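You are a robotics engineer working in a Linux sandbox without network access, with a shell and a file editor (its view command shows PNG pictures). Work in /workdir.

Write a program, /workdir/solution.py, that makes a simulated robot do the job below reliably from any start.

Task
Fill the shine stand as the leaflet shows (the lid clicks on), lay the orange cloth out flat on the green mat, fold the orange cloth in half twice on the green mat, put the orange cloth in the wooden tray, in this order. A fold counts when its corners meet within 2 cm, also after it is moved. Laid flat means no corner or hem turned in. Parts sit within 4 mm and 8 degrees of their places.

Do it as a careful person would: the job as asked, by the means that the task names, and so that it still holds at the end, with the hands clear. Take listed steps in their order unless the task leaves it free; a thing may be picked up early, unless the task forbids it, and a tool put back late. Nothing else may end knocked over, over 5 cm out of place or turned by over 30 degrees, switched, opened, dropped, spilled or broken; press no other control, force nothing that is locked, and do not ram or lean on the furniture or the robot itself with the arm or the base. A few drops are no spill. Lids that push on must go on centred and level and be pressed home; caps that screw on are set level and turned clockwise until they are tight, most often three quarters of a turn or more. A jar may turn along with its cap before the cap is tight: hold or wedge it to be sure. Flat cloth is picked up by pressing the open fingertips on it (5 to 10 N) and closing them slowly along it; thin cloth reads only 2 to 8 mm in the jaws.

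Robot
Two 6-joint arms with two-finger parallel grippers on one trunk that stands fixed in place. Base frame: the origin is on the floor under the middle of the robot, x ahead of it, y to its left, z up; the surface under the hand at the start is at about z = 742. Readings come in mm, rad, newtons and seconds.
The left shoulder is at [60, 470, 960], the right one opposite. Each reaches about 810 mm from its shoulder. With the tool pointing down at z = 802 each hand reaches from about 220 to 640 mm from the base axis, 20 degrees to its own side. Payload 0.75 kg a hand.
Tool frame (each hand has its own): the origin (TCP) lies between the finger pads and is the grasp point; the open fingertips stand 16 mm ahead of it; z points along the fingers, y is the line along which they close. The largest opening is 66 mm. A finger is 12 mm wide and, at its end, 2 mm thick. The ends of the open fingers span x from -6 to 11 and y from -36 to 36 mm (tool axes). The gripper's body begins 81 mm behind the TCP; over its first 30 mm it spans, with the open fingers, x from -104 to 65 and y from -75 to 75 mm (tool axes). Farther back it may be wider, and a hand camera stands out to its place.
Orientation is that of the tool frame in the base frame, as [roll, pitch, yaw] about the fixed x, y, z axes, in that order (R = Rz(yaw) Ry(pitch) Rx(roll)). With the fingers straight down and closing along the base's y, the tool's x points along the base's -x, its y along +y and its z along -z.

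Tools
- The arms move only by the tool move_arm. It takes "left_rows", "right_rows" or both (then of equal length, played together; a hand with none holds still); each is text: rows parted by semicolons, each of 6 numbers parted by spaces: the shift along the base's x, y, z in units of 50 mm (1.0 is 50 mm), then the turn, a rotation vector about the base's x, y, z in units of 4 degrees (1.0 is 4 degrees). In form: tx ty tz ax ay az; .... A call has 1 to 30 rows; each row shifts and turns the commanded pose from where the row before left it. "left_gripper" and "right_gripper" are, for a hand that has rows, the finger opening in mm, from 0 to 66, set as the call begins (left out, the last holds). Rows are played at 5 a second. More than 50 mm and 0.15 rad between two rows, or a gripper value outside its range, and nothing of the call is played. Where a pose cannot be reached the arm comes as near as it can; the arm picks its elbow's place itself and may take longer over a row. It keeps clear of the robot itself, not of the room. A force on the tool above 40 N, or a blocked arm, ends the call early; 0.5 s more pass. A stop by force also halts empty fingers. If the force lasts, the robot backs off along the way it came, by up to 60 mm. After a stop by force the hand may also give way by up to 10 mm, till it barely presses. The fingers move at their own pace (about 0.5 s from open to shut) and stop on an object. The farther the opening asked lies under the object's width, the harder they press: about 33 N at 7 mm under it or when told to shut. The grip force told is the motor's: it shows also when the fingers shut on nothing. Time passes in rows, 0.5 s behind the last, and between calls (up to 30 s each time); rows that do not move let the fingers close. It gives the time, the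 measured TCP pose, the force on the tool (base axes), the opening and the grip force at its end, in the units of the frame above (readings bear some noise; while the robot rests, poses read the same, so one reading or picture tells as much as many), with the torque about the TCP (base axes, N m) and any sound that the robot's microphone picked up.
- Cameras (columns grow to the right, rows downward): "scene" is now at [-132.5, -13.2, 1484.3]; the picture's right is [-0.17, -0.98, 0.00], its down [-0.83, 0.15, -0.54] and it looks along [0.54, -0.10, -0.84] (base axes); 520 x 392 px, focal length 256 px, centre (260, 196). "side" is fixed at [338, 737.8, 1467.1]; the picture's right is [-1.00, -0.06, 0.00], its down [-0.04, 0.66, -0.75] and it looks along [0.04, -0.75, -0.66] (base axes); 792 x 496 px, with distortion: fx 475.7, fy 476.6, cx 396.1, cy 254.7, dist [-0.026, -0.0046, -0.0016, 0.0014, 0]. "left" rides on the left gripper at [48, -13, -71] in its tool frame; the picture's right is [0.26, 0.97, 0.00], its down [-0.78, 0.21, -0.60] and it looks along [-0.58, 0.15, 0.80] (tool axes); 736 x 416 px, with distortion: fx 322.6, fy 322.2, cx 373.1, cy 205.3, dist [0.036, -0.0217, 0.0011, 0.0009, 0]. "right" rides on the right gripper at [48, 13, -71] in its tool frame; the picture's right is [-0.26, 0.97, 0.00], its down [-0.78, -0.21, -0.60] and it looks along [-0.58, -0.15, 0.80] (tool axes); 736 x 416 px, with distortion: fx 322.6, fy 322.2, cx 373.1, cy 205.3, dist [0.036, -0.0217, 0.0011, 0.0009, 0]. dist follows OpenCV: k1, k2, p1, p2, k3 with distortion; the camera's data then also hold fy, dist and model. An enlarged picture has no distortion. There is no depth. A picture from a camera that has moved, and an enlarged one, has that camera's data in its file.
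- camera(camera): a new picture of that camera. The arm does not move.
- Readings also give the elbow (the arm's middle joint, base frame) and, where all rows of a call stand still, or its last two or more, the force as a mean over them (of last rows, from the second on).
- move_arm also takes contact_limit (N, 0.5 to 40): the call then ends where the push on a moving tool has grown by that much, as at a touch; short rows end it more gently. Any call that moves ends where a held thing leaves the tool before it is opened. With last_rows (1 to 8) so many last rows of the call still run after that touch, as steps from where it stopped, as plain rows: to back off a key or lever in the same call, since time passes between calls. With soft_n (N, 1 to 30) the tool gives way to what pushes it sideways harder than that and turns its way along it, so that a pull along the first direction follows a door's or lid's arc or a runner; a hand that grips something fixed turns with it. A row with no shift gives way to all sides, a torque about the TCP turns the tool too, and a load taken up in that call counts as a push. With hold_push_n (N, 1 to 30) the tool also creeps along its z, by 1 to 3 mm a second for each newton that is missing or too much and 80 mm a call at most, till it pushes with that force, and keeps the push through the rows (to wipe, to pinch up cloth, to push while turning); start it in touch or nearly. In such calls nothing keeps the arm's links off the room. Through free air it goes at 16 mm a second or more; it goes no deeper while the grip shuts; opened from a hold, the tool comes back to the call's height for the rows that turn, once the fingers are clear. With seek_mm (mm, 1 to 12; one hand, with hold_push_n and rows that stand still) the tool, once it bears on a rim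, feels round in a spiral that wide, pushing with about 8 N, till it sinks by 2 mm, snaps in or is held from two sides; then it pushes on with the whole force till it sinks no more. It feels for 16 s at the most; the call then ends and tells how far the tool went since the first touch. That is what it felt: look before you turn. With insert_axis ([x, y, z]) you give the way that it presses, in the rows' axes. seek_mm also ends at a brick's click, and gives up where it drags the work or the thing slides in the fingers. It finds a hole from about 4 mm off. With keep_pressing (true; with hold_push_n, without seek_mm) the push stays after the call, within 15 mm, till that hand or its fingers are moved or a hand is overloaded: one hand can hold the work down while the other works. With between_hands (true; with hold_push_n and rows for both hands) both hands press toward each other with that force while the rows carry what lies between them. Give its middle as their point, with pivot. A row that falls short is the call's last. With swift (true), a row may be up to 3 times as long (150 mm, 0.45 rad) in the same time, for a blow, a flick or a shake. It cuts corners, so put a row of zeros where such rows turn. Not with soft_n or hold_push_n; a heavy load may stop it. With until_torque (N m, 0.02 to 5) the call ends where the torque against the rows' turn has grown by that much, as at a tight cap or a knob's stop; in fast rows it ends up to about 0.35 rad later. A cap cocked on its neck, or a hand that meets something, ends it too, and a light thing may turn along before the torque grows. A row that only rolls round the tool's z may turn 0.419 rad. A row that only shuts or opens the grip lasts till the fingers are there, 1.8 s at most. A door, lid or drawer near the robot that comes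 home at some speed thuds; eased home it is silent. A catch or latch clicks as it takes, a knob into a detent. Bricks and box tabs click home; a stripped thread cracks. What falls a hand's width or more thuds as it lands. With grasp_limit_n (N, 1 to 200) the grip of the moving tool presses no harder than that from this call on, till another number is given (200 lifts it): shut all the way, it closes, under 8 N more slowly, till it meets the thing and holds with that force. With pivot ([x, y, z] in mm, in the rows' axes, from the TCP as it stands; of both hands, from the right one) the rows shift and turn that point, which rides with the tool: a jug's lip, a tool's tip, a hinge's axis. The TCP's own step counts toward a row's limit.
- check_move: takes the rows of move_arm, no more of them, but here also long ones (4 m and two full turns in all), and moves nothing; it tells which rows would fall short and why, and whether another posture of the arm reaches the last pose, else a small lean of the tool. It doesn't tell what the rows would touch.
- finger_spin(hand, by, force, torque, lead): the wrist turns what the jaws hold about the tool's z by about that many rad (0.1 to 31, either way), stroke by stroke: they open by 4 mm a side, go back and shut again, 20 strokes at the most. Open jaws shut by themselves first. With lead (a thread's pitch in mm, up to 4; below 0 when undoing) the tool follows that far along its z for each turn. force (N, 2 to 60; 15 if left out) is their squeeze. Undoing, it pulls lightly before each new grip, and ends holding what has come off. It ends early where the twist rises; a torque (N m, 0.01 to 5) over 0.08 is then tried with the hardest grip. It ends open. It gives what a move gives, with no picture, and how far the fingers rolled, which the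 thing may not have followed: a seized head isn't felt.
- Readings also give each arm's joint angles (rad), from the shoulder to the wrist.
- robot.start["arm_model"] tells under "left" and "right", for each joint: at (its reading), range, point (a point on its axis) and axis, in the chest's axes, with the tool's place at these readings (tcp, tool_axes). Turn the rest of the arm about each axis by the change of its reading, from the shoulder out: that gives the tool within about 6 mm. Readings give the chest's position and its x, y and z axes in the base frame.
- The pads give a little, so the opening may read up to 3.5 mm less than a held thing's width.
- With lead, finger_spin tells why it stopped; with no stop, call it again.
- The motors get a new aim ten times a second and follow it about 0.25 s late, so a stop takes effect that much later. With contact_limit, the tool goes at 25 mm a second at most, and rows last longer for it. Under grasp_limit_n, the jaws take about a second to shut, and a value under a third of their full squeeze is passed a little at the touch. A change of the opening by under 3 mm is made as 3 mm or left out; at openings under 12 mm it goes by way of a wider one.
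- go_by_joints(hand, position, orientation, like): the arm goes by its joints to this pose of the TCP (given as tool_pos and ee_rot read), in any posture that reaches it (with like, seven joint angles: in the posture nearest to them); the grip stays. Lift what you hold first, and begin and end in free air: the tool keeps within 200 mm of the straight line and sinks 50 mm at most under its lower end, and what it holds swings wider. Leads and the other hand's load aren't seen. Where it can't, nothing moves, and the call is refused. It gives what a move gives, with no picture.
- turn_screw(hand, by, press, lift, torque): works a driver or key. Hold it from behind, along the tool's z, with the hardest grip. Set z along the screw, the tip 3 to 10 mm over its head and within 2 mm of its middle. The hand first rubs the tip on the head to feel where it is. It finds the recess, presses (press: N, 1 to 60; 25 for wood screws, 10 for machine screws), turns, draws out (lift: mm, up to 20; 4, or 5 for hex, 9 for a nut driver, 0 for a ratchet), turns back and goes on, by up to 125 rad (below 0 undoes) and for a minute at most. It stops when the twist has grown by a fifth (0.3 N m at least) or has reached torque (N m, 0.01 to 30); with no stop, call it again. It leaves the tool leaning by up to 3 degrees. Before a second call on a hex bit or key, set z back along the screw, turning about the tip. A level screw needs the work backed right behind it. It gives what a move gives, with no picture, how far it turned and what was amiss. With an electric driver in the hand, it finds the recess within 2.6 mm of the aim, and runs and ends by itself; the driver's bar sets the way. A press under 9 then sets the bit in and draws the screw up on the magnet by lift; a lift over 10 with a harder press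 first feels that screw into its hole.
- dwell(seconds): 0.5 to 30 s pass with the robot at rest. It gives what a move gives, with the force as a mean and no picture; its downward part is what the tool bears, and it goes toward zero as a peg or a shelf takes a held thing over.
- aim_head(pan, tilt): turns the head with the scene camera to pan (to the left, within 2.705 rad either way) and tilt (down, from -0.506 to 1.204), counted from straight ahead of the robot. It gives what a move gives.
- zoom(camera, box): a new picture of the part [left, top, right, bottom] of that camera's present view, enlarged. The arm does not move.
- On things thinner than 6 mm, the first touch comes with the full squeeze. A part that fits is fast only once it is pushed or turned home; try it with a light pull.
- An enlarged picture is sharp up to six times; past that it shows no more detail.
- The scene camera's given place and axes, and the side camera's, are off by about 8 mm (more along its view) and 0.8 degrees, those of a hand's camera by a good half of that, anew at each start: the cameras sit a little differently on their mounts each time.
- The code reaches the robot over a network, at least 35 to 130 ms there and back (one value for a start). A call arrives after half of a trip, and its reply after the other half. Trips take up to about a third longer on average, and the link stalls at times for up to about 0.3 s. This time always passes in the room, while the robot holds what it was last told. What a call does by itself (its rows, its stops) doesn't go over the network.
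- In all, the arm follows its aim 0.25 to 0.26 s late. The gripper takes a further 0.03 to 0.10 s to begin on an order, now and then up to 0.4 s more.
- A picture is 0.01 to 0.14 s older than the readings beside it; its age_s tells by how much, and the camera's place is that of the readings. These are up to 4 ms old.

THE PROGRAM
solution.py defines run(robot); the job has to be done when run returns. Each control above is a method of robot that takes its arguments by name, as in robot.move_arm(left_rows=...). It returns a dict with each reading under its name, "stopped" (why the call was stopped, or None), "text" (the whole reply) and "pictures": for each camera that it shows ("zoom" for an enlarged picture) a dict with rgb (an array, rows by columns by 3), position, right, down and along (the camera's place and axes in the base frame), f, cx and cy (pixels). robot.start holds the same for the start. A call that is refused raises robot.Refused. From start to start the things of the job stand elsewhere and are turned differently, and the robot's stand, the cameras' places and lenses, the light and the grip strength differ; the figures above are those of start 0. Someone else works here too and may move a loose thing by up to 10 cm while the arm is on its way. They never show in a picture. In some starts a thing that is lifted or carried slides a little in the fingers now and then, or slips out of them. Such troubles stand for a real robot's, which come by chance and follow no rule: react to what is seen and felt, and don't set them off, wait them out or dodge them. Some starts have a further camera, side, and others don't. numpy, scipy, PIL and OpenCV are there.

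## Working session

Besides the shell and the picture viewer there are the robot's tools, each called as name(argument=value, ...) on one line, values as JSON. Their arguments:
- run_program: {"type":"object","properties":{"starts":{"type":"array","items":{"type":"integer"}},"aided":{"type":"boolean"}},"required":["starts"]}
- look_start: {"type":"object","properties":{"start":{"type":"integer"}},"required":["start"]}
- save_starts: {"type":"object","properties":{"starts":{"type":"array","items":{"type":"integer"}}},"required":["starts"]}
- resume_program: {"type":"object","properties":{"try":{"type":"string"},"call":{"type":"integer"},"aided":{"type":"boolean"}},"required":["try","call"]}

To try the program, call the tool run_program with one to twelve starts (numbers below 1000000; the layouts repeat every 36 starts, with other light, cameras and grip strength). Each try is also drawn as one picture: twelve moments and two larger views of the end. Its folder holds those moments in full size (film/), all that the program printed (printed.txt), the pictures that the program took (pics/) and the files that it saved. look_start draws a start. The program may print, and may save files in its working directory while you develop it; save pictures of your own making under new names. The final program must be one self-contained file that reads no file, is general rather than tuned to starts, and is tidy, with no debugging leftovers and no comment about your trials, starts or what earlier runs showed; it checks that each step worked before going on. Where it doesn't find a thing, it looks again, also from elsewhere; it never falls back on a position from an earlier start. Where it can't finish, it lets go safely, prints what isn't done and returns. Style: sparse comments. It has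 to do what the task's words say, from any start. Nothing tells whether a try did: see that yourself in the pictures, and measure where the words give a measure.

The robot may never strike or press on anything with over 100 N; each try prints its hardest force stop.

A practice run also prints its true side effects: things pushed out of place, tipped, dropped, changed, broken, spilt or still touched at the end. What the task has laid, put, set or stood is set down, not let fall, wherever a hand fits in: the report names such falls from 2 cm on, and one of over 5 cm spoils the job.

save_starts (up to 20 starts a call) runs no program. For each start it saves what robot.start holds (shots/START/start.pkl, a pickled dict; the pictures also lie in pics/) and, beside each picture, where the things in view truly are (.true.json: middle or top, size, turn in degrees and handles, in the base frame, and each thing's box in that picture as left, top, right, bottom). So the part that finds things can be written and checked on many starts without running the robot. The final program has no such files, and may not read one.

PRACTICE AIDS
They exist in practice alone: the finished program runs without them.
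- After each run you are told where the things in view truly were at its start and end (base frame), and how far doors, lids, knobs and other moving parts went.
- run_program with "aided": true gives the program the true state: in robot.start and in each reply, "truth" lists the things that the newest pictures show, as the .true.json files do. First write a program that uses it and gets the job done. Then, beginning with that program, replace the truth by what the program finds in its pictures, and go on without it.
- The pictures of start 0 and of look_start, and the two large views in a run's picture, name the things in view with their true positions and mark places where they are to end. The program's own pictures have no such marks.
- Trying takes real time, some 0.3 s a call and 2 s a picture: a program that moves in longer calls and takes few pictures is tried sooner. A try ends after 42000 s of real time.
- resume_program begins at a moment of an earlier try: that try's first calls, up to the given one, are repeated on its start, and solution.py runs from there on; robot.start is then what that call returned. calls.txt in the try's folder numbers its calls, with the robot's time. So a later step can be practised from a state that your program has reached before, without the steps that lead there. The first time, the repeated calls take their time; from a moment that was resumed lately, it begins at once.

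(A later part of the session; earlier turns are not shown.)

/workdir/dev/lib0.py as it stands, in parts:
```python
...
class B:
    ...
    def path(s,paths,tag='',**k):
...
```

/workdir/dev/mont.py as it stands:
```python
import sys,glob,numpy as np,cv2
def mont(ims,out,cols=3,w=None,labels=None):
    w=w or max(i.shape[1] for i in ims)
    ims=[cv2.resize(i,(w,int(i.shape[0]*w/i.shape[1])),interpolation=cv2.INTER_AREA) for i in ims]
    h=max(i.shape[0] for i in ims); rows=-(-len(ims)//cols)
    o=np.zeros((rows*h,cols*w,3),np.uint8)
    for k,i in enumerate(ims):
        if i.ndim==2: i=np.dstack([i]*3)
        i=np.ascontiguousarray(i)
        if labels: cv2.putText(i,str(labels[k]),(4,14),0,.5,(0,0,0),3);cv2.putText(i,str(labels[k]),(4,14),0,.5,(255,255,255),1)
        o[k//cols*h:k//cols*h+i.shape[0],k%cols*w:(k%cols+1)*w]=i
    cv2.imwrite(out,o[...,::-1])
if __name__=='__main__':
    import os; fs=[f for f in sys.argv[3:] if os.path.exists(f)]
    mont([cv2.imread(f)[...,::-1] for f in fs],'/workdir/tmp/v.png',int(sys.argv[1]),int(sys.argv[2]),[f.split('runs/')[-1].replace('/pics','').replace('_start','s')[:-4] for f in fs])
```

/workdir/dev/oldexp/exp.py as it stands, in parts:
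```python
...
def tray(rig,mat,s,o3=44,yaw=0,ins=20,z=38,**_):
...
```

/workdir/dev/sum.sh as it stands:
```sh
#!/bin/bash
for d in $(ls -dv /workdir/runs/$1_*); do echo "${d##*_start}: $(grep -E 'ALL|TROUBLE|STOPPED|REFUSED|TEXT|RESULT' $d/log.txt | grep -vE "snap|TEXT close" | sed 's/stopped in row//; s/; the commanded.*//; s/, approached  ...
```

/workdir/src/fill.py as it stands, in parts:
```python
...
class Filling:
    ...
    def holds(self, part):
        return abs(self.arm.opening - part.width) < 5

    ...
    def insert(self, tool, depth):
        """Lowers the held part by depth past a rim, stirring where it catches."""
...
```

run_program(starts=[1,2,3,4,5,7,12,15], aided=true)

```text
start 1: the program ran to its end; ended at 87 s after 48 calls; force stops 0; side effects: sh cloth is still touched; picture: runs/043_start1/film.png
truly, at the start (base frame, mm): small wax tin middle [241.0, 160.0, 754.0], turned 138.0 degrees; white lotion bottle middle [260.0, 334.0, 775.0], turned 57.0 degrees; red shine brush middle [347.0, 161.0, 756.0], turned 128.0 degrees; dauber middle [355.0, 330.0, 797.0], turned -90.0 degrees; blue tin lid middle [252.0, 263.0, 745.0], turned 96.0 degrees; orange cloth middle [457.0, -59.0, 753.0], its own corners [[545.0, 43.0, 744.0], [607.0, -102.0, 743.0], [417.0, -199.0, 743.0], [280.0, 29.0, 743.0]], 52% lying open; green mat top [445.0, -100.0, 742.0], turned -90.0 degrees; wooden tray top [415.0, -450.0, 745.0], turned -90.0 degrees; cork filler middle [410.0, 450.0, 762.0], turned 0.0 degrees; steel shank middle [305.0, 450.0, 762.0], turned 0.0 degrees; dark heel lift middle [410.0, 541.0, 763.0], turned -90.0 degrees; steel toe plate middle [516.0, 538.0, 761.0], turned -90.0 degrees; pale heel lift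 middle [305.0, 541.0, 763.0], turned -90.0 degrees; pale heel lift middle [410.0, 636.0, 763.0], turned -90.0 degrees; ribbed top piece middle [515.0, 636.0, 763.0], turned -90.0 degrees; dark heel lift middle [305.0, 636.0, 763.0], turned -90.0 degrees
truly, at the end (base frame, mm): small wax tin middle [241.0, 160.0, 754.0], turned 138.0 degrees; white lotion bottle middle [260.0, 334.0, 775.0], turned 57.0 degrees; red shine brush middle [347.0, 161.0, 756.0], turned 128.0 degrees; dauber middle [355.0, 330.0, 797.0], turned -90.0 degrees; blue tin lid middle [252.0, 263.0, 745.0], turned 96.0 degrees; orange cloth middle [394.0, -64.0, 750.0], its own corners [[501.0, 46.0, 744.0], [425.0, -211.0, 743.0], [485.0, -181.0, 752.0], [456.0, 87.0, 756.0]], 46% lying open; green mat top [445.0, -100.0, 742.0], turned -90.0 degrees; wooden tray top [415.0, -450.0, 745.0], turned -90.0 degrees; leaflet middle [779.0, 100.0, 873.0], turned -90.0 degrees; wooden tray middle [415.0, -450.0, 753.0], turned -90.0 degrees

start 2: the program ran to its end; ended at 104 s after 63 calls; force stops 0; side effects: none; picture: runs/043_start2/film.png
truly, at the start (base frame, mm): small wax tin middle [346.0, 220.0, 754.0], turned -91.0 degrees; white lotion bottle middle [277.0, 337.0, 775.0], turned 16.0 degrees; red shine brush middle [412.0, 205.0, 755.0], turned -93.0 degrees; dauber middle [405.0, 330.0, 797.0], turned -90.0 degrees; blue tin lid middle [487.0, 374.0, 745.0], turned 3.0 degrees; orange cloth middle [465.0, -57.0, 753.0], its own corners [[538.0, 55.0, 744.0], [622.0, -76.0, 743.0], [438.0, -206.0, 743.0], [276.0, 5.0, 743.0]], 52% lying open; green mat top [495.0, -100.0, 742.0], turned -90.0 degrees; wooden tray top [465.0, -450.0, 745.0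], turned -90.0 degrees; steel shank middle [355.0, 450.0, 762.0], turned 0.0 degrees; cork filler middle [460.0, 450.0, 762.0], turned 0.0 degrees
truly, at the end (base frame, mm): small wax tin middle [346.0, 220.0, 754.0], turned -91.0 degrees; white lotion bottle middle [277.0, 337.0, 775.0], turned 16.0 degrees; red shine brush middle [412.0, 205.0, 755.0], turned -93.0 degrees; dauber middle [405.0, 330.0, 797.0], turned -90.0 degrees; blue tin lid middle [487.0, 374.0, 745.0], turned 3.0 degrees; orange cloth middle [391.0, -6.0, 748.0], its own corners [[484.0, 68.0, 753.0], [455.0, 48.0, 743.0], [479.0, 63.0, 743.0], [485.0, 66.0, 752.0]], 26% lying open; green mat top [495.0, -100.0, 742.0], turned -90.0 degrees; wooden tray top [465.0, -450.0, 745.0], turned -90.0 degrees; wooden tray middle [465.0, -450.0, 753.0], turned -90.0 degrees; leaflet middle [831.0, 47.0, 873.0], turned -89.0 degrees

start 3: the program ran to its end; ended at 107 s after 61 calls; force stops 0; side effects: none; picture: runs/043_start3/film.png
truly, at the start (base frame, mm): small wax tin middle [305.0, 183.0, 754.0], turned 148.0 degrees; white lotion bottle middle [502.0, 366.0, 775.0], turned 154.0 degrees; red shine brush middle [406.0, 233.0, 755.0], turned -81.0 degrees; dauber middle [405.0, 330.0, 797.0], turned -90.0 degrees; blue tin lid middle [332.0, 305.0, 745.0], turned -2.0 degrees; orange cloth middle [461.0, -102.0, 753.0], its own corners [[550.0, -2.0, 744.0], [613.0, -147.0, 743.0], [410.0, -242.0, 743.0], [287.0, -8.0, 743.0]], 52% lying open; green mat top [495.0, -100.0, 742.0], turned -90.0 degrees; wooden tray top [465.0, -450.0, 745.0], turned -90.0 degrees; steel shank middle [355.0, 450.0, 762.0], turned 0.0 degrees; cork filler middle [460.0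, 450.0, 762.0], turned 0.0 degrees; pale heel lift middle [355.0, 541.0, 763.0], turned -90.0 degrees; dark heel lift middle [460.0, 541.0, 763.0], turned -90.0 degrees
truly, at the end (base frame, mm): small wax tin middle [305.0, 183.0, 754.0], turned 148.0 degrees; white lotion bottle middle [502.0, 366.0, 775.0], turned 154.0 degrees; red shine brush middle [406.0, 233.0, 755.0], turned -81.0 degrees; dauber middle [405.0, 330.0, 797.0], turned -90.0 degrees; blue tin lid middle [332.0, 305.0, 745.0], turned -2.0 degrees; orange cloth middle [384.0, -4.0, 746.0], its own corners [[467.0, 72.0, 753.0], [447.0, 59.0, 743.0], [477.0, 64.0, 743.0], [474.0, 70.0, 756.0]], 28% lying open; green mat top [495.0, -100.0, 742.0], turned -90.0 degrees; wooden tray top [465.0, -450.0, 745.0], turned -90.0 degrees; wooden tray middle [465.0, -450.0, 753.0], turned -90.0 degrees; leaflet middle [829.0, 100.0, 873.0], turned -90.0 degrees

start 4: the program ran to its end; ended at 91 s after 51 calls; force stops 0; side effects: sh cloth is still touched; picture: runs/043_start4/film.png
truly, at the start (base frame, mm): small wax tin middle [480.0, 358.0, 754.0], turned 55.0 degrees; white lotion bottle middle [297.0, 305.0, 775.0], turned -129.0 degrees; red shine brush middle [370.0, 193.0, 755.0], turned 87.0 degrees; dauber middle [405.0, 330.0, 797.0], turned -90.0 degrees; blue tin lid middle [298.0, 380.0, 745.0], turned 7.0 degrees; orange cloth middle [519.0, -73.0, 753.0], its own corners [[587.0, 42.0, 745.0], [676.0, -89.0, 743.0], [500.0, -219.0, 743.0], [331.0, -14.0, 743.0]], 52% lying open; green mat top [495.0, -100.0, 742.0], turned -90.0 degrees; wooden tray top [465.0, -450.0, 745.0], turned -90.0 degrees; cork filler middle [460.0, 450.0, 762.0],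 turned 0.0 degrees; steel shank middle [355.0, 450.0, 762.0], turned 0.0 degrees; dark heel lift middle [460.0, 541.0, 763.0], turned -90.0 degrees; pale heel lift middle [355.0, 541.0, 763.0], turned -90.0 degrees; steel toe plate middle [566.0, 538.0, 761.0], turned -90.0 degrees
truly, at the end (base frame, mm): small wax tin middle [480.0, 358.0, 754.0], turned 55.0 degrees; white lotion bottle middle [297.0, 305.0, 775.0], turned -129.0 degrees; red shine brush middle [370.0, 193.0, 755.0], turned 87.0 degrees; dauber middle [405.0, 330.0, 797.0], turned -90.0 degrees; blue tin lid middle [298.0, 380.0, 745.0], turned 7.0 degrees; orange cloth middle [418.0, -58.0, 755.0], its own corners [[542.0, 42.0, 745.0], [515.0, -122.0, 743.0], [483.0, -204.0, 751.0], [485.0, 83.0, 751.0]], 49% lying open; green mat top [495.0, -100.0, 742.0], turned -90.0 degrees; wooden tray top [465.0, -450.0, 745.0], turned -90.0 degrees; leaflet middle [829.0, 100.0, 873.0], turned -90.0 degrees; wooden tray middle [465.0, -450.0, 753.0], turned -90.0 degrees

start 5: the program ran to its end; ended at 90 s after 53 calls; force stops 0; side effects: sh cloth is still touched; picture: runs/043_start5/film.png
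truly, at the start (base frame, mm): small wax tin middle [346.0, 110.0, 754.0], turned 154.0 degrees; white lotion bottle middle [350.0, 237.0, 775.0], turned -147.0 degrees; red shine brush middle [446.0, 107.0, 756.0], turned 115.0 degrees; dauber middle [455.0, 280.0, 797.0], turned -90.0 degrees; blue tin lid middle [590.0, 302.0, 745.0], turned -35.0 degrees; orange cloth middle [527.0, -128.0, 753.0], its own corners [[588.0, -11.0, 744.0], [685.0, -136.0, 743.0], [512.0, -275.0, 743.0], [336.0, -83.0, 743.0]], 51% lying open; green mat top [545.0, -150.0, 742.0], turned -90.0 degrees; wooden tray top [515.0, -500.0, 745.0], turned -90.0 degrees; steel shank middle [405.0, 400.0, 762.0], turned 0.0 degrees; cork filler middle [510.0, 400.0, 762.0], turned 0.0 degrees; pale heel lift middle [405.0, 491.0, 763.0], turned -90.0 degrees
truly, at the end (base frame, mm): small wax tin middle [346.0, 110.0, 754.0], turned 154.0 degrees; white lotion bottle middle [350.0, 237.0, 775.0], turned -147.0 degrees; red shine brush middle [446.0, 107.0, 756.0], turned 115.0 degrees; dauber middle [455.0, 280.0, 797.0], turned -90.0 degrees; blue tin lid middle [590.0, 302.0, 745.0], turned -35.0 degrees; orange cloth middle [436.0, -84.0, 748.0], its own corners [[526.0, 43.0, 755.0], [508.0, -210.0, 745.0], [538.0, -199.0, 753.0], [521.0, 55.0, 752.0]], 49% lying open; green mat top [545.0, -150.0, 742.0], turned -90.0 degrees; wooden tray top [515.0, -500.0, 745.0], turned -90.0 degrees; leaflet middle [880.0, 59.0, 873.0], turned -90.0 degrees; wooden tray middle [515.0, -500.0, 753.0], turned -90.0 degrees

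start 7: the program ran to its end; ended at 57 s after 35 calls; force stops 0; side effects: sh cloth is still touched; picture: runs/043_start7/film.png
truly, at the start (base frame, mm): small wax tin middle [250.0, 124.0, 754.0], turned -81.0 degrees; white lotion bottle middle [274.0, 306.0, 775.0], turned 52.0 degrees; red shine brush middle [348.0, 125.0, 755.0], turned 99.0 degrees; dauber middle [355.0, 280.0, 797.0], turned -90.0 degrees; blue tin lid middle [246.0, 223.0, 745.0], turned 100.0 degrees; orange cloth middle [448.0, -109.0, 753.0], its own corners [[516.0, 4.0, 744.0], [603.0, -128.0, 743.0], [424.0, -259.0, 743.0], [261.0, -54.0, 743.0]], 51% lying open; green mat top [445.0, -150.0, 742.0], turned -90.0 degrees; wooden tray top [415.0, -500.0, 745.0], turned -90.0 degrees; cork filler middle [410.0, 400.0, 762.0], turned 0.0 degrees; steel shank middle [305.0, 400.0, 762.0], turned 0.0 degrees; dark heel lift middle [410.0, 491.0, 763.0], turned -90.0 degrees; pale heel lift middle [305.0, 491.0, 763.0], turned -90.0 degrees; steel toe plate middle [516.0, 488.0, 761.0], turned -90.0 degrees; pale heel lift middle [410.0, 586.0, 763.0], turned -90.0 degrees; dark heel lift middle [305.0, 586.0, 763.0], turned -90.0 degrees
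truly, at the end (base frame, mm): small wax tin middle [250.0, 124.0, 754.0], turned -81.0 degrees; white lotion bottle middle [274.0, 306.0, 775.0], turned 52.0 degrees; red shine brush middle [348.0, 125.0, 755.0], turned 99.0 degrees; dauber middle [355.0, 280.0, 797.0], turned -90.0 degrees; blue tin lid middle [246.0, 223.0, 745.0], turned 100.0 degrees; orange cloth middle [431.0, -146.0, 746.0], its own corners [[584.0, 10.0, 744.0], [595.0, -282.0, 743.0], [272.0, -286.0, 743.0], [293.0, 12.0, 743.0]], 88% lying open; green mat top [445.0, -150.0, 742.0], turned -90.0 degrees; wooden tray top [415.0, -500.0, 745.0], turned -90.0 degrees; wooden tray middle [415.0, -500.0, 753.0], turned -90.0 degrees; leaflet middle [779.0, 50.0, 873.0], turned -90.0 degrees; cork filler middle [410.0, 400.0, 762.0], turned 0.0 degrees; steel shank middle [305.0, 400.0, 762.0], turned 0.0 degrees

start 12: the program ran to its end; ended at 92 s after 53 calls; force stops 0; side effects: none; picture: runs/043_start12/film.png
truly, at the start (base frame, mm): small wax tin middle [349.0, 92.0, 754.0], turned -71.0 degrees; white lotion bottle middle [372.0, 274.0, 775.0], turned 178.0 degrees; red shine brush middle [445.0, 120.0, 755.0], turned -109.0 degrees; dauber middle [455.0, 230.0, 797.0], turned -90.0 degrees; blue tin lid middle [451.0, 293.0, 745.0], turned 69.0 degrees; orange cloth middle [505.0, -187.0, 753.0], its own corners [[593.0, -87.0, 744.0], [657.0, -232.0, 743.0], [455.0, -328.0, 743.0], [330.0, -96.0, 743.0]], 52% lying open; green mat top [545.0, -200.0, 742.0], turned -90.0 degrees; wooden tray top [515.0, -550.0, 745.0], turned -90.0 degrees; wooden tray middle [515.0, -550.0, 753.0], turned -90.0 degrees; steel shank middle [405.0, 350.0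, 762.0], turned 0.0 degrees
truly, at the end (base frame, mm): small wax tin middle [349.0, 92.0, 754.0], turned -71.0 degrees; white lotion bottle middle [372.0, 274.0, 775.0], turned 178.0 degrees; red shine brush middle [445.0, 120.0, 755.0], turned -109.0 degrees; dauber middle [455.0, 230.0, 797.0], turned -90.0 degrees; blue tin lid middle [451.0, 293.0, 745.0], turned 69.0 degrees; orange cloth middle [436.0, -133.0, 744.0], its own corners [[521.0, 13.0, 752.0], [506.0, -279.0, 743.0], [532.0, -258.0, 754.0], [514.0, 19.0, 749.0]], 52% lying open; green mat top [545.0, -200.0, 742.0], turned -90.0 degrees; wooden tray top [515.0, -550.0, 745.0], turned -90.0 degrees; leaflet middle [879.0, 0.0, 873.0], turned -90.0 degrees; wooden tray middle [515.0, -550.0, 753.0], turned -90.0 degrees

start 15: the program ran to its end; ended at 84 s after 51 calls; force stops 0; side effects: sh cloth is still touched; picture: runs/043_start15/film.png
truly, at the start (base frame, mm): small wax tin middle [305.0, 127.0, 754.0], turned -74.0 degrees; white lotion bottle middle [270.0, 372.0, 775.0], turned -58.0 degrees; red shine brush middle [381.0, 187.0, 755.0], turned 92.0 degrees; dauber middle [405.0, 280.0, 797.0], turned -90.0 degrees; blue tin lid middle [257.0, 281.0, 745.0], turned 35.0 degrees; orange cloth middle [462.0, -176.0, 753.0], its own corners [[552.0, -78.0, 743.0], [613.0, -224.0, 743.0], [409.0, -318.0, 743.0], [289.0, -78.0, 743.0]], 53% lying open; green mat top [495.0, -150.0, 742.0], turned -90.0 degrees; wooden tray top [465.0, -500.0, 745.0], turned -90.0 degrees; steel shank middle [355.0, 400.0, 762.0], turned 0.0 degrees; cork filler middle [460.0, 400.0, 762.0], turned 0.0 degrees; pale heel lift middle [355.0, 491.0, 763.0], turned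 -90.0 degrees; dark heel lift middle [460.0, 491.0, 763.0], turned -90.0 degrees; steel toe plate middle [566.0, 488.0, 761.0], turned -90.0 degrees
truly, at the end (base frame, mm): small wax tin middle [305.0, 127.0, 754.0], turned -74.0 degrees; white lotion bottle middle [270.0, 372.0, 775.0], turned -58.0 degrees; red shine brush middle [381.0, 187.0, 755.0], turned 92.0 degrees; dauber middle [405.0, 280.0, 797.0], turned -90.0 degrees; blue tin lid middle [257.0, 281.0, 745.0], turned 35.0 degrees; orange cloth middle [412.0, -81.0, 744.0], its own corners [[494.0, 64.0, 754.0], [483.0, -224.0, 749.0], [512.0, -218.0, 752.0], [486.0, 80.0, 753.0]], 53% lying open; green mat top [495.0, -150.0, 742.0], turned -90.0 degrees; wooden tray top [465.0, -500.0, 745.0], turned -90.0 degrees; leaflet middle [828.0, 28.0, 873.0], turned -89.0 degrees; wooden tray middle [465.0, -500.0, 753.0], turned -90.0 degrees
```

```bash
cd /workdir && dev/sum.sh 043 70; grep -h CHECK runs/043_start2/log.txt; grep "TEXT close" runs/043_*/log.txt | cut -c10-; grep -E "fold2 FL" runs/043_*/log.txt | cut -c10-;  python3 dev/mont.py 4 480 $(for s in 1 2 3 15; do echo runs/043_start$s/v_fold1.png; done) $(for s in 1 2 3 15; do ls runs/043_start$s/v_fold2.png 2>/dev/null || ls runs/043_start$s/v_flat.png; done) $(for s in 4 5 7 12; do echo runs/043_start$s/v_fold1.png; done) $(for s in 4 5 7 12; do ls runs/043_start$s/v_fold2.png 2>/dev/null || ls runs/043_start$s/v_flat.png; done)
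```

```text
1: 0.99|t5.8 r[-1,-1,0] o3.2 l[0,0,0] o4.3|m1 xy 67 3d 68 [[-45, 40, 11], [57, 35, 8]]|t5.7 r[1,0,0] o1.4 l[1,0,0] o6.1|STOPPED 46  5 (right hand): the held thing left the tool|stop 48 l 0.0 0.0 0.0 F2 -5 1 o3.6 r 0.1 0.1 -0.0 F-3 -3 0 o0.0|TROUBLE a move with the cloth was cut short| 
2: 0.98|t5.8 r[2,1,0] o5.2 l[-1,-1,0] o4.0|m1 xy 19 3d 20 [[-6, -1, -5], [15, -10, 6]]|t5.7 r[1,0,0] o6.1 l[0,1,0] o6.8|TEXT 60 left hand out of reach (row 4: the arm would meet the robot's |TROUBLE a move with the cloth was cut short| 
3: 0.99|t5.8 r[-2,0,-1] o2.4 l[0,1,0] o5.1|m1 xy 32 3d 33 [[-16, 17, -1], [30, 10, 6]]|t5.8 r[1,-1,0] o4.8 l[-1,1,-2] o2.7|TEXT 59 left hand out of reach (row 3: the arm would meet the robot's |TROUBLE a move with the cloth was cut short| 
4: 1.0|t5.8 r[-1,0,0] o2.7 l[1,-1,-1] o2.9|m1 xy 16 3d 16 [[-10, -11, -2], [2, -16, 2]]|t5.8 r[0,0,0] o4.8 l[-1,0,-2] o0.0|stop 51 l 0.4 -2.9 4.3 F4 -8 -2 o0.0 r -1.3 -1.1 -1.7 F1 1 -3 o1.5|TROUBLE the cloth slipped out of the fingers| 
5: 1.0|t5.8 r[-1,0,0] o4.4 l[-1,1,-1] o4.1|m1 xy 33 3d 33 [[-15, 7, 5], [31, 6, 6]]|t5.7 r[1,0,-1] o4.4 l[-1,-1,-2] o1.2|STOPPED 51  4 (left hand): the held thing left the tool|stop 53 l 0.0 0.0 0.0 F1 0 0 o0.0 r -0.0 -0.0 -0.0 F-4 -2 0 o2.2|TROUBLE a move with the cloth was cut short| 
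7: 1.0|t5.8 r[1,1,1] o3.6 l[0,0,0] o3.0|STOPPED 33  4 (right hand): the held thing left the tool|stop 35 l 0.0 0.0 0.0 F4 -6 0 o2.7 r 0.1 0.0 0.2 F-2 -2 -1 o0.0|TROUBLE a move with the cloth was cut short| 
12: 1.0|t5.8 r[0,-1,0] o2.9 l[-1,1,0] o2.2|m1 xy 29 3d 30 [[-16, 15, 1], [25, 13, 9]]|t5.8 r[-1,-2,0] o1.9 l[1,1,2] o0.0|STOPPED 51  4 (right hand): the held thing left the tool|stop 53 l 0.0 0.0 0.0 F1 -3 0 o0.0 r 0.0 0.1 0.1 F-5 -2 0 o0.0|TROUBLE a move with the cloth was cut short| 
15: 0.99|t5.8 r[-1,-1,0] o3.4 l[1,0,0] o3.1|m1 xy 31 3d 31 [[-7, 16, -1], [30, 5, 3]]|TEXT 49 left hand out of reach (row 1: the arm would meet the robot's |TROUBLE a move with the cloth was cut short| 
CHECK [ 275.5  455.8 1038.2] every row is in reach
start1/log.txt:TEXT close 19 gap 999 body 3 stand 120
start1/log.txt:TEXT close 20 gap 999 body 3 stand 139
start15/log.txt:TEXT close 44 gap 55 body -9 stand 88
start15/log.txt:TEXT close 45 gap 999 body -9 stand 88
start15/log.txt:TEXT close 46 gap 999 body -9 stand 88
start15/log.txt:TEXT close 47 gap 999 body -14 stand 88
start15/log.txt:TEXT close 48 gap 999 body -14 stand 88
start2/log.txt:TEXT close 59 gap 53 body -32 stand 150
start3/log.txt:TEXT close 58 gap 55 body -44 stand 146
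start7/log.txt:TEXT close 21 gap 999 body -1 stand 121
start7/log.txt:TEXT close 22 gap 999 body -1 stand 140
```

View /workdir/tmp/v.png

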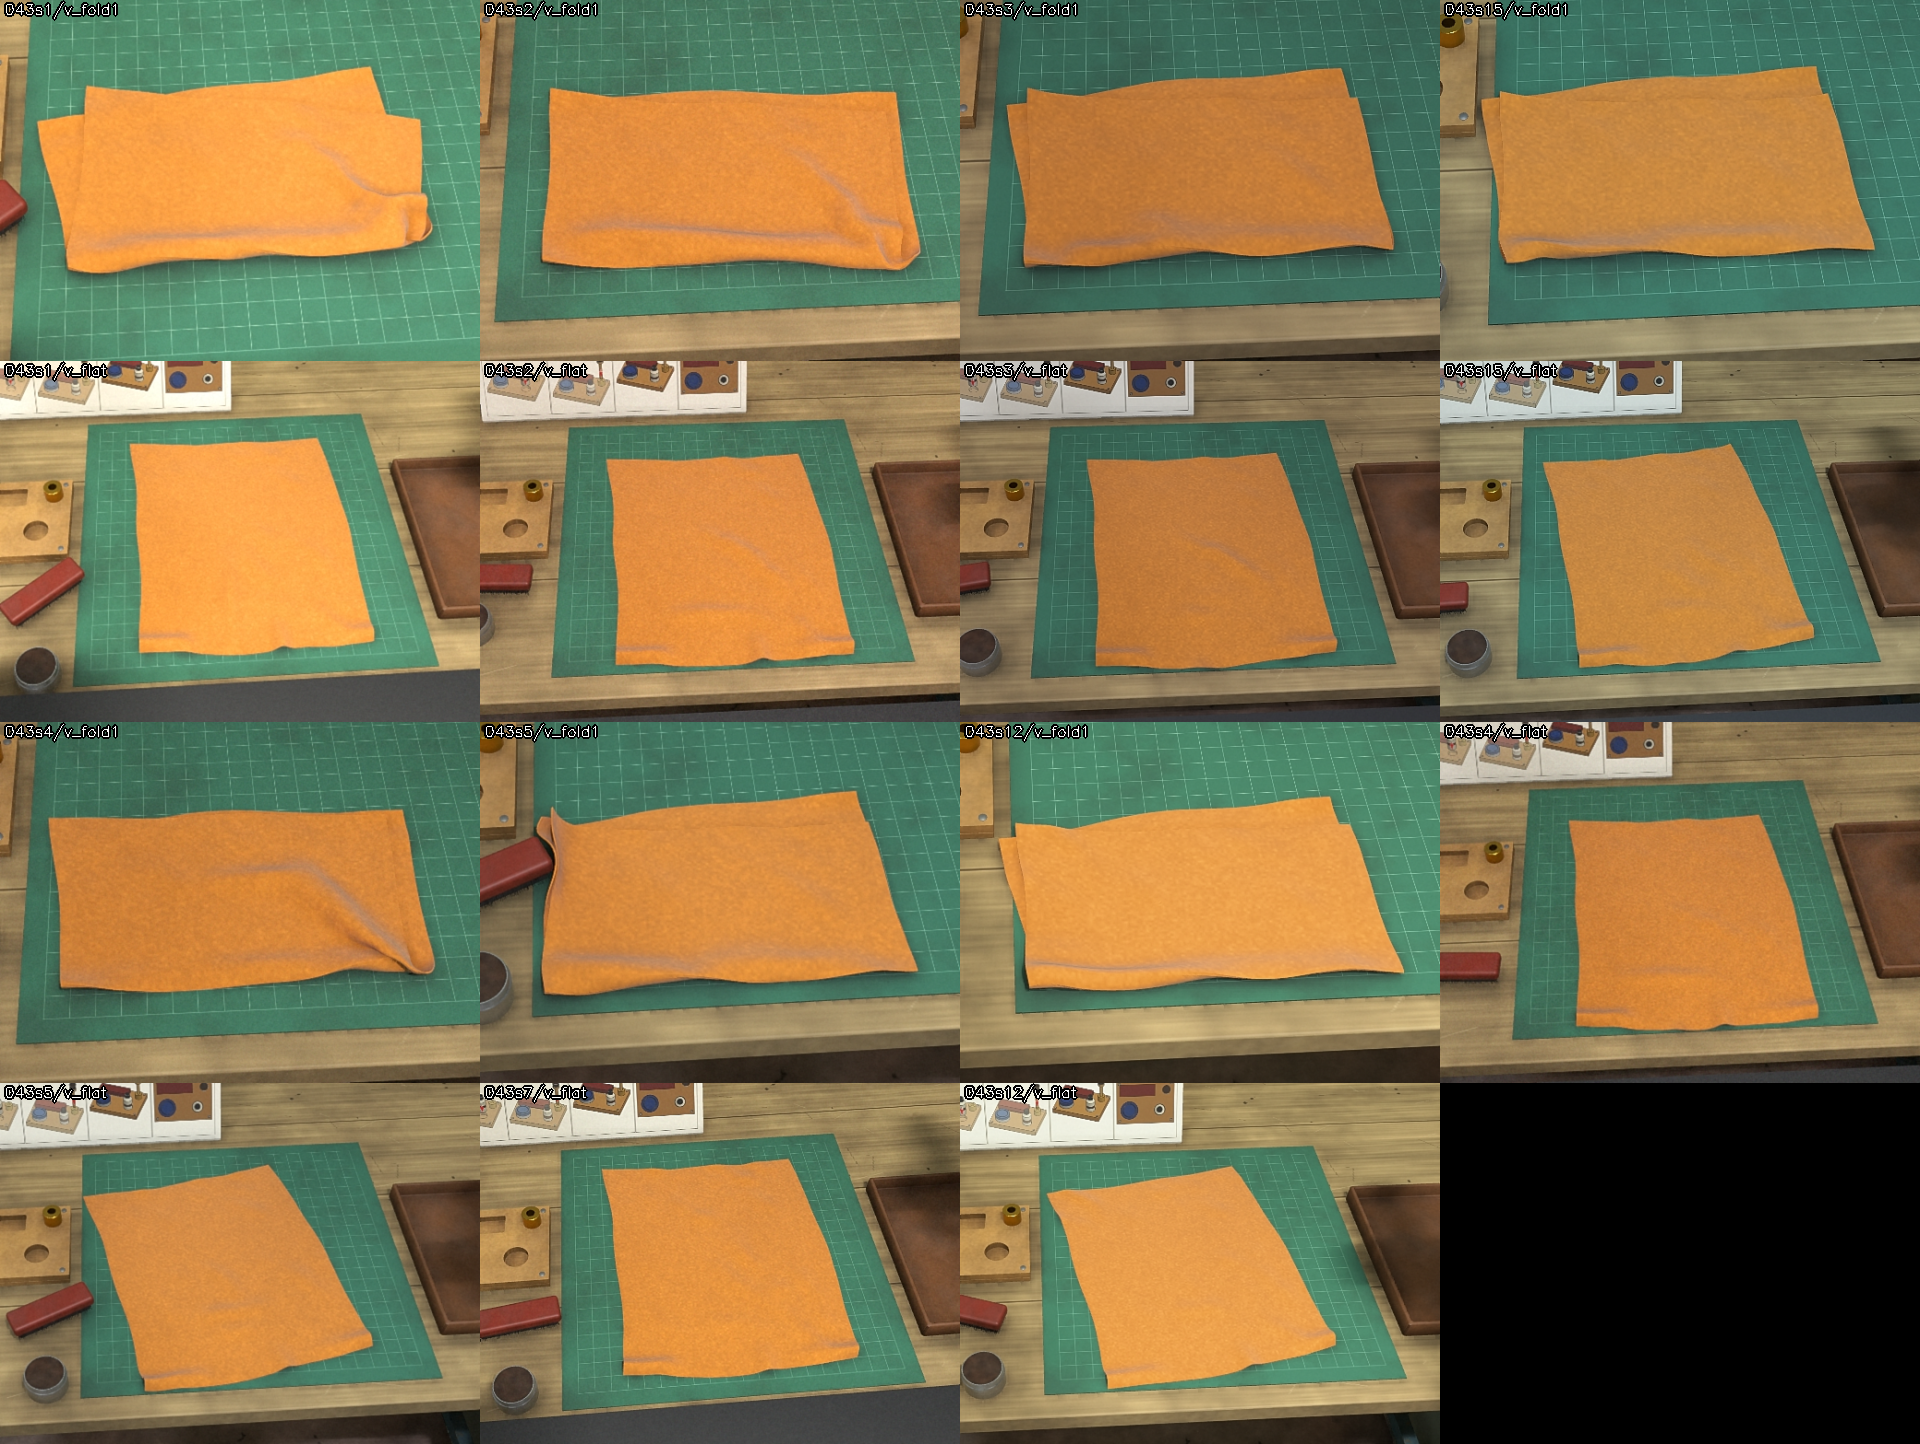

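```bash
cd /workdir
for d in runs/039_* runs/040_*; do echo "${d#runs/} $(grep -E 'RESULT f1' $d/log.txt | cut -c11-) $(grep -E 'TR fold2' $d/log.txt | cut -c9-)"; done; for s in 2 3 4 5 12; do grep -E "TR (before|tent2)" runs/043_start$s/log.txt | tail -2; done; python3 dev/mont.py 4 480 $(ls runs/040_start*/v_fold2.png | head -8) runs/043_start{2,3}/v_comb7.png runs/043_start{2,3}/v_side.png
```

```text
039_start10 xy 10 3d 10 [[4, -9, 2], [-3, -9, 0]]  xy 32 3d 34 [[11,20,18],[0,4,1],[9,-4,1],[32,10,13]]
039_start11 xy 13 3d 14 [[10, -8, 3], [8, -9, 6]]  xy 13 3d 17 [[4,-6,10],[-2,-2,1],[6,-4,1],[11,1,11]]
039_start2 xy 11 3d 11 [[-1, -7, 1], [-8, -7, 0]]  xy 23 3d 27 [[-11,1,13],[-10,13,1],[-2,-8,1],[7,-2,15]]
039_start3 xy 13 3d 13 [[8, -9, 4], [-3, -9, 0]]  xy 181 3d 183 [[-94,152,27],[-15,1,1],[-5,-6,1],[0,3,15]]
039_start6 xy 12 3d 12 [[8, -7, 4], [-2, -12, 0]]  xy 18 3d 21 [[-3,-2,11],[-12,3,1],[-3,-6,1],[6,8,10]]
039_start9 xy 12 3d 12 [[9, -7, 3], [1, -8, 2]]  xy 30 3d 32 [[17,-3,17],[-1,-3,1],[6,-7,2],[29,4,10]]
040_start0 xy 13 3d 13 [[8, -9, 2], [4, -8, 2]]  xy 31 3d 31 [[-21,-6,9],[-14,-1,1],[-8,-8,1],[8,6,6]]
040_start1 xy 11 3d 11 [[5, -9, 2], [-2, -8, 0]]  xy 23 3d 27 [[-13,10,22],[-11,4,1],[-1,-1,1],[9,16,9]]
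040_start10 xy 12 3d 12 [[3, -11, 3], [-2, -9, 0]]  xy 48 3d 48 [[8,-4,4],[18,18,1],[23,7,1],[54,9,8]]
040_start11 xy 13 3d 13 [[11, -6, 3], [3, -10, 2]]  xy 28 3d 29 [[-4,1,22],[-10,2,1],[-1,-3,1],[14,15,9]]
040_start12 xy 16 3d 20 [[11, -10, 12], [-7, -5, 0]]  xy 122 3d 122 [[-91,45,4],[-2,9,1],[-1,-2,1],[25,6,3]]
040_start15 xy 18 3d 18 [[7, -16, 2], [6, -11, 2]]  xy 16 3d 18 [[-6,-4,12],[-10,-2,1],[1,-4,2],[6,2,8]]
040_start2 xy 20 3d 20 [[7, -18, 3], [5, -6, 3]]  xy 36 3d 36 [[-3,-5,9],[14,16,1],[20,-4,1],[29,13,13]]
040_start3 xy 13 3d 13 [[8, -9, 3], [-3, -8, 0]]  xy 22 3d 29 [[-2,5,22],[-9,5,1],[0,-1,2],[5,21,20]]
040_start4 xy 12 3d 12 [[5, -8, 3], [-3, -11, 0]]  xy 156 3d 156 [[-91,127,6],[-22,3,1],[-6,-4,1],[-4,16,22]]
040_start5 xy 9 3d 10 [[5, -7, 2], [0, -8, 1]]  xy 22 3d 30 [[-18,7,22],[-4,3,1],[3,-2,2],[-5,14,21]]
040_start7  
040_start8 xy 9 3d 9 [[5, -4, 2], [0, -9, 1]]  xy 24 3d 25 [[-12,18,9],[2,7,1],[6,2,1],[6,14,11]]
TR before [[-151,76,12],[142,61,4],[151,78,10],[-149,70,7]] span 160
TR tent2 [[-92,90,9],[94,59,3],[100,76,12],[-89,86,6]] o [2.1, 1.9]
TR before [[-131,88,12],[155,41,3],[147,72,9],[-150,73,11]] span 162
TR tent2 [[-86,84,12],[109,43,3],[102,73,12],[-98,82,12]] o [2.4, 2.4]
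TR before [[-176,-156],[-168,134],[182,140],[173,-151]]
TR before [[-157,83,3],[140,76,6],[156,80,8],[-145,74,1]] span 169
TR before [[-185,-145],[-161,144],[190,131],[163,-161]]
TR before [[-135,76,32],[140,57,3],[135,90,9],[-143,62,37]] span 173
TR before [[-185,-145],[-162,147],[187,130],[167,-164]]
TR before [[-142,81,8],[151,51,2],[139,77,11],[-159,65,9]] span 164
```

View /workdir/tmp/v.png

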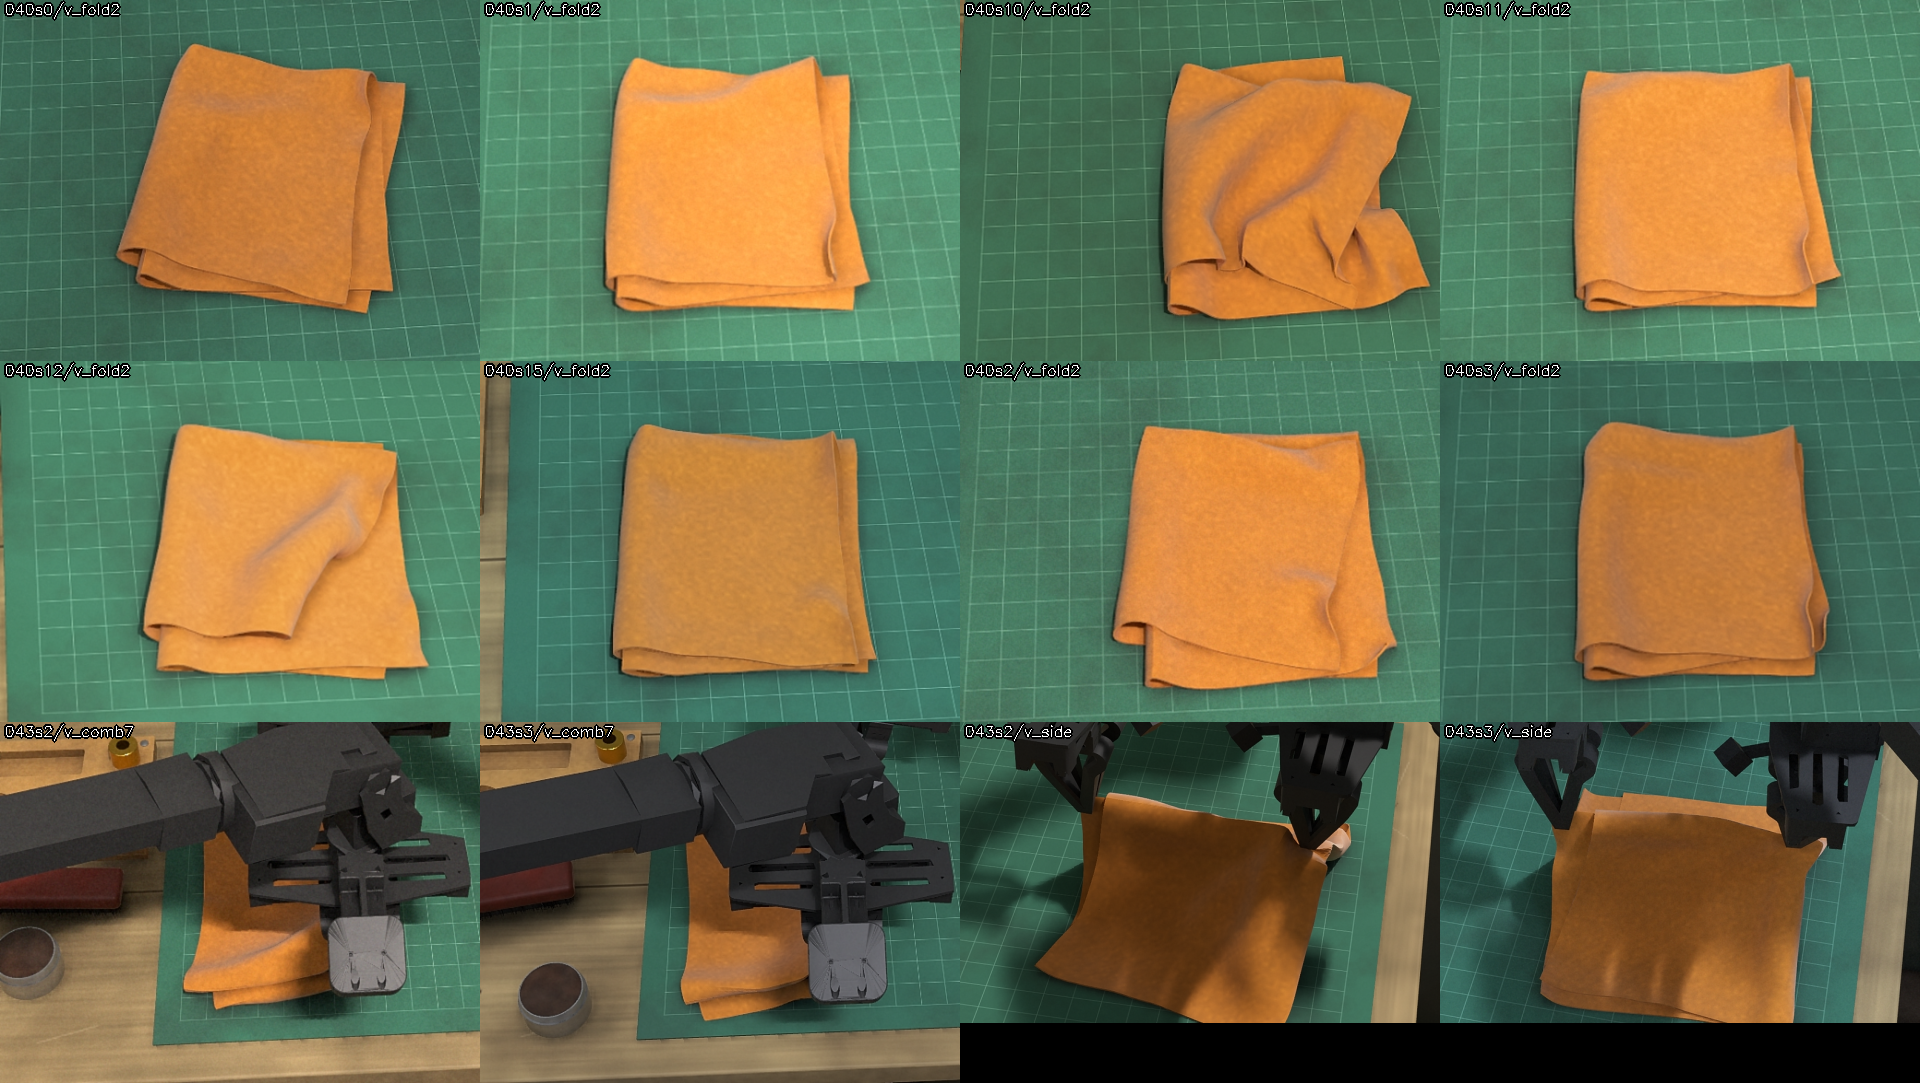

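```bash
cd /workdir
for s in 1 2 4 3 15 5 12; do echo $s $(grep -E "TR (before|tent1)" runs/043_start$s/log.txt | head -2); done; python3 - <<'EOF'
import sys,pickle,glob; sys.path.insert(0,'/workdir/src')
from core import *
rows=[]
for s in (1,2,4,3):
    r=[]
    for n in ('tent1','comb4','fold1'):
        im=cv2.imread(f'/workdir/runs/043_start{s}/v_{n}.png'); h,w=im.shape[:2]; r.append(cv2.resize(im[h//3:,w//2:],(480,480)))
    rows.append(np.vstack(r))
cv2.imwrite('/workdir/tmp/v.png',np.hstack(rows))
EOF
```

```text
1 TR before [[-192,-136],[-153,153],[196,119],[158,-167]] TR tent1 [[-128,-128,1],[-71,161,1],[131,128,1],[91,-168,1]] o [2.9, 2.2]
2 TR before [[-179,-156],[-169,136],[180,140],[172,-149]] TR tent1 [[-116,-153,1],[-104,137,1],[128,143,1],[113,-154,1]] o [2.2, 3.0]
4 TR before [[-176,-156],[-168,134],[182,140],[173,-151]] TR tent1 [[-117,-164,2],[-119,128,1],[111,148,1],[107,-151,1]] o [2.2, 2.7]
3 TR before [[-184,-145],[-160,144],[187,130],[166,-161]] TR tent1 [[-117,-147,2],[-95,144,1],[127,135,1],[112,-163,1]] o [2.4, 2.4]
15 TR before [[-185,-145],[-160,145],[188,132],[165,-161]] TR tent1 [[-112,-151,3],[-96,139,5],[131,133,1],[114,-164,1]] o [2.9, 2.5]
5 TR before [[-185,-145],[-161,144],[190,131],[163,-161]] TR tent1 [[-119,-150,2],[-95,141,1],[132,130,1],[103,-165,4]] o [2.4, 2.7]
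12 TR before [[-185,-145],[-162,147],[187,130],[167,-164]] TR tent1 [[-106,-154,1],[-95,140,1],[128,126,1],[98,-171,1]] o [2.7, 1.9]
```

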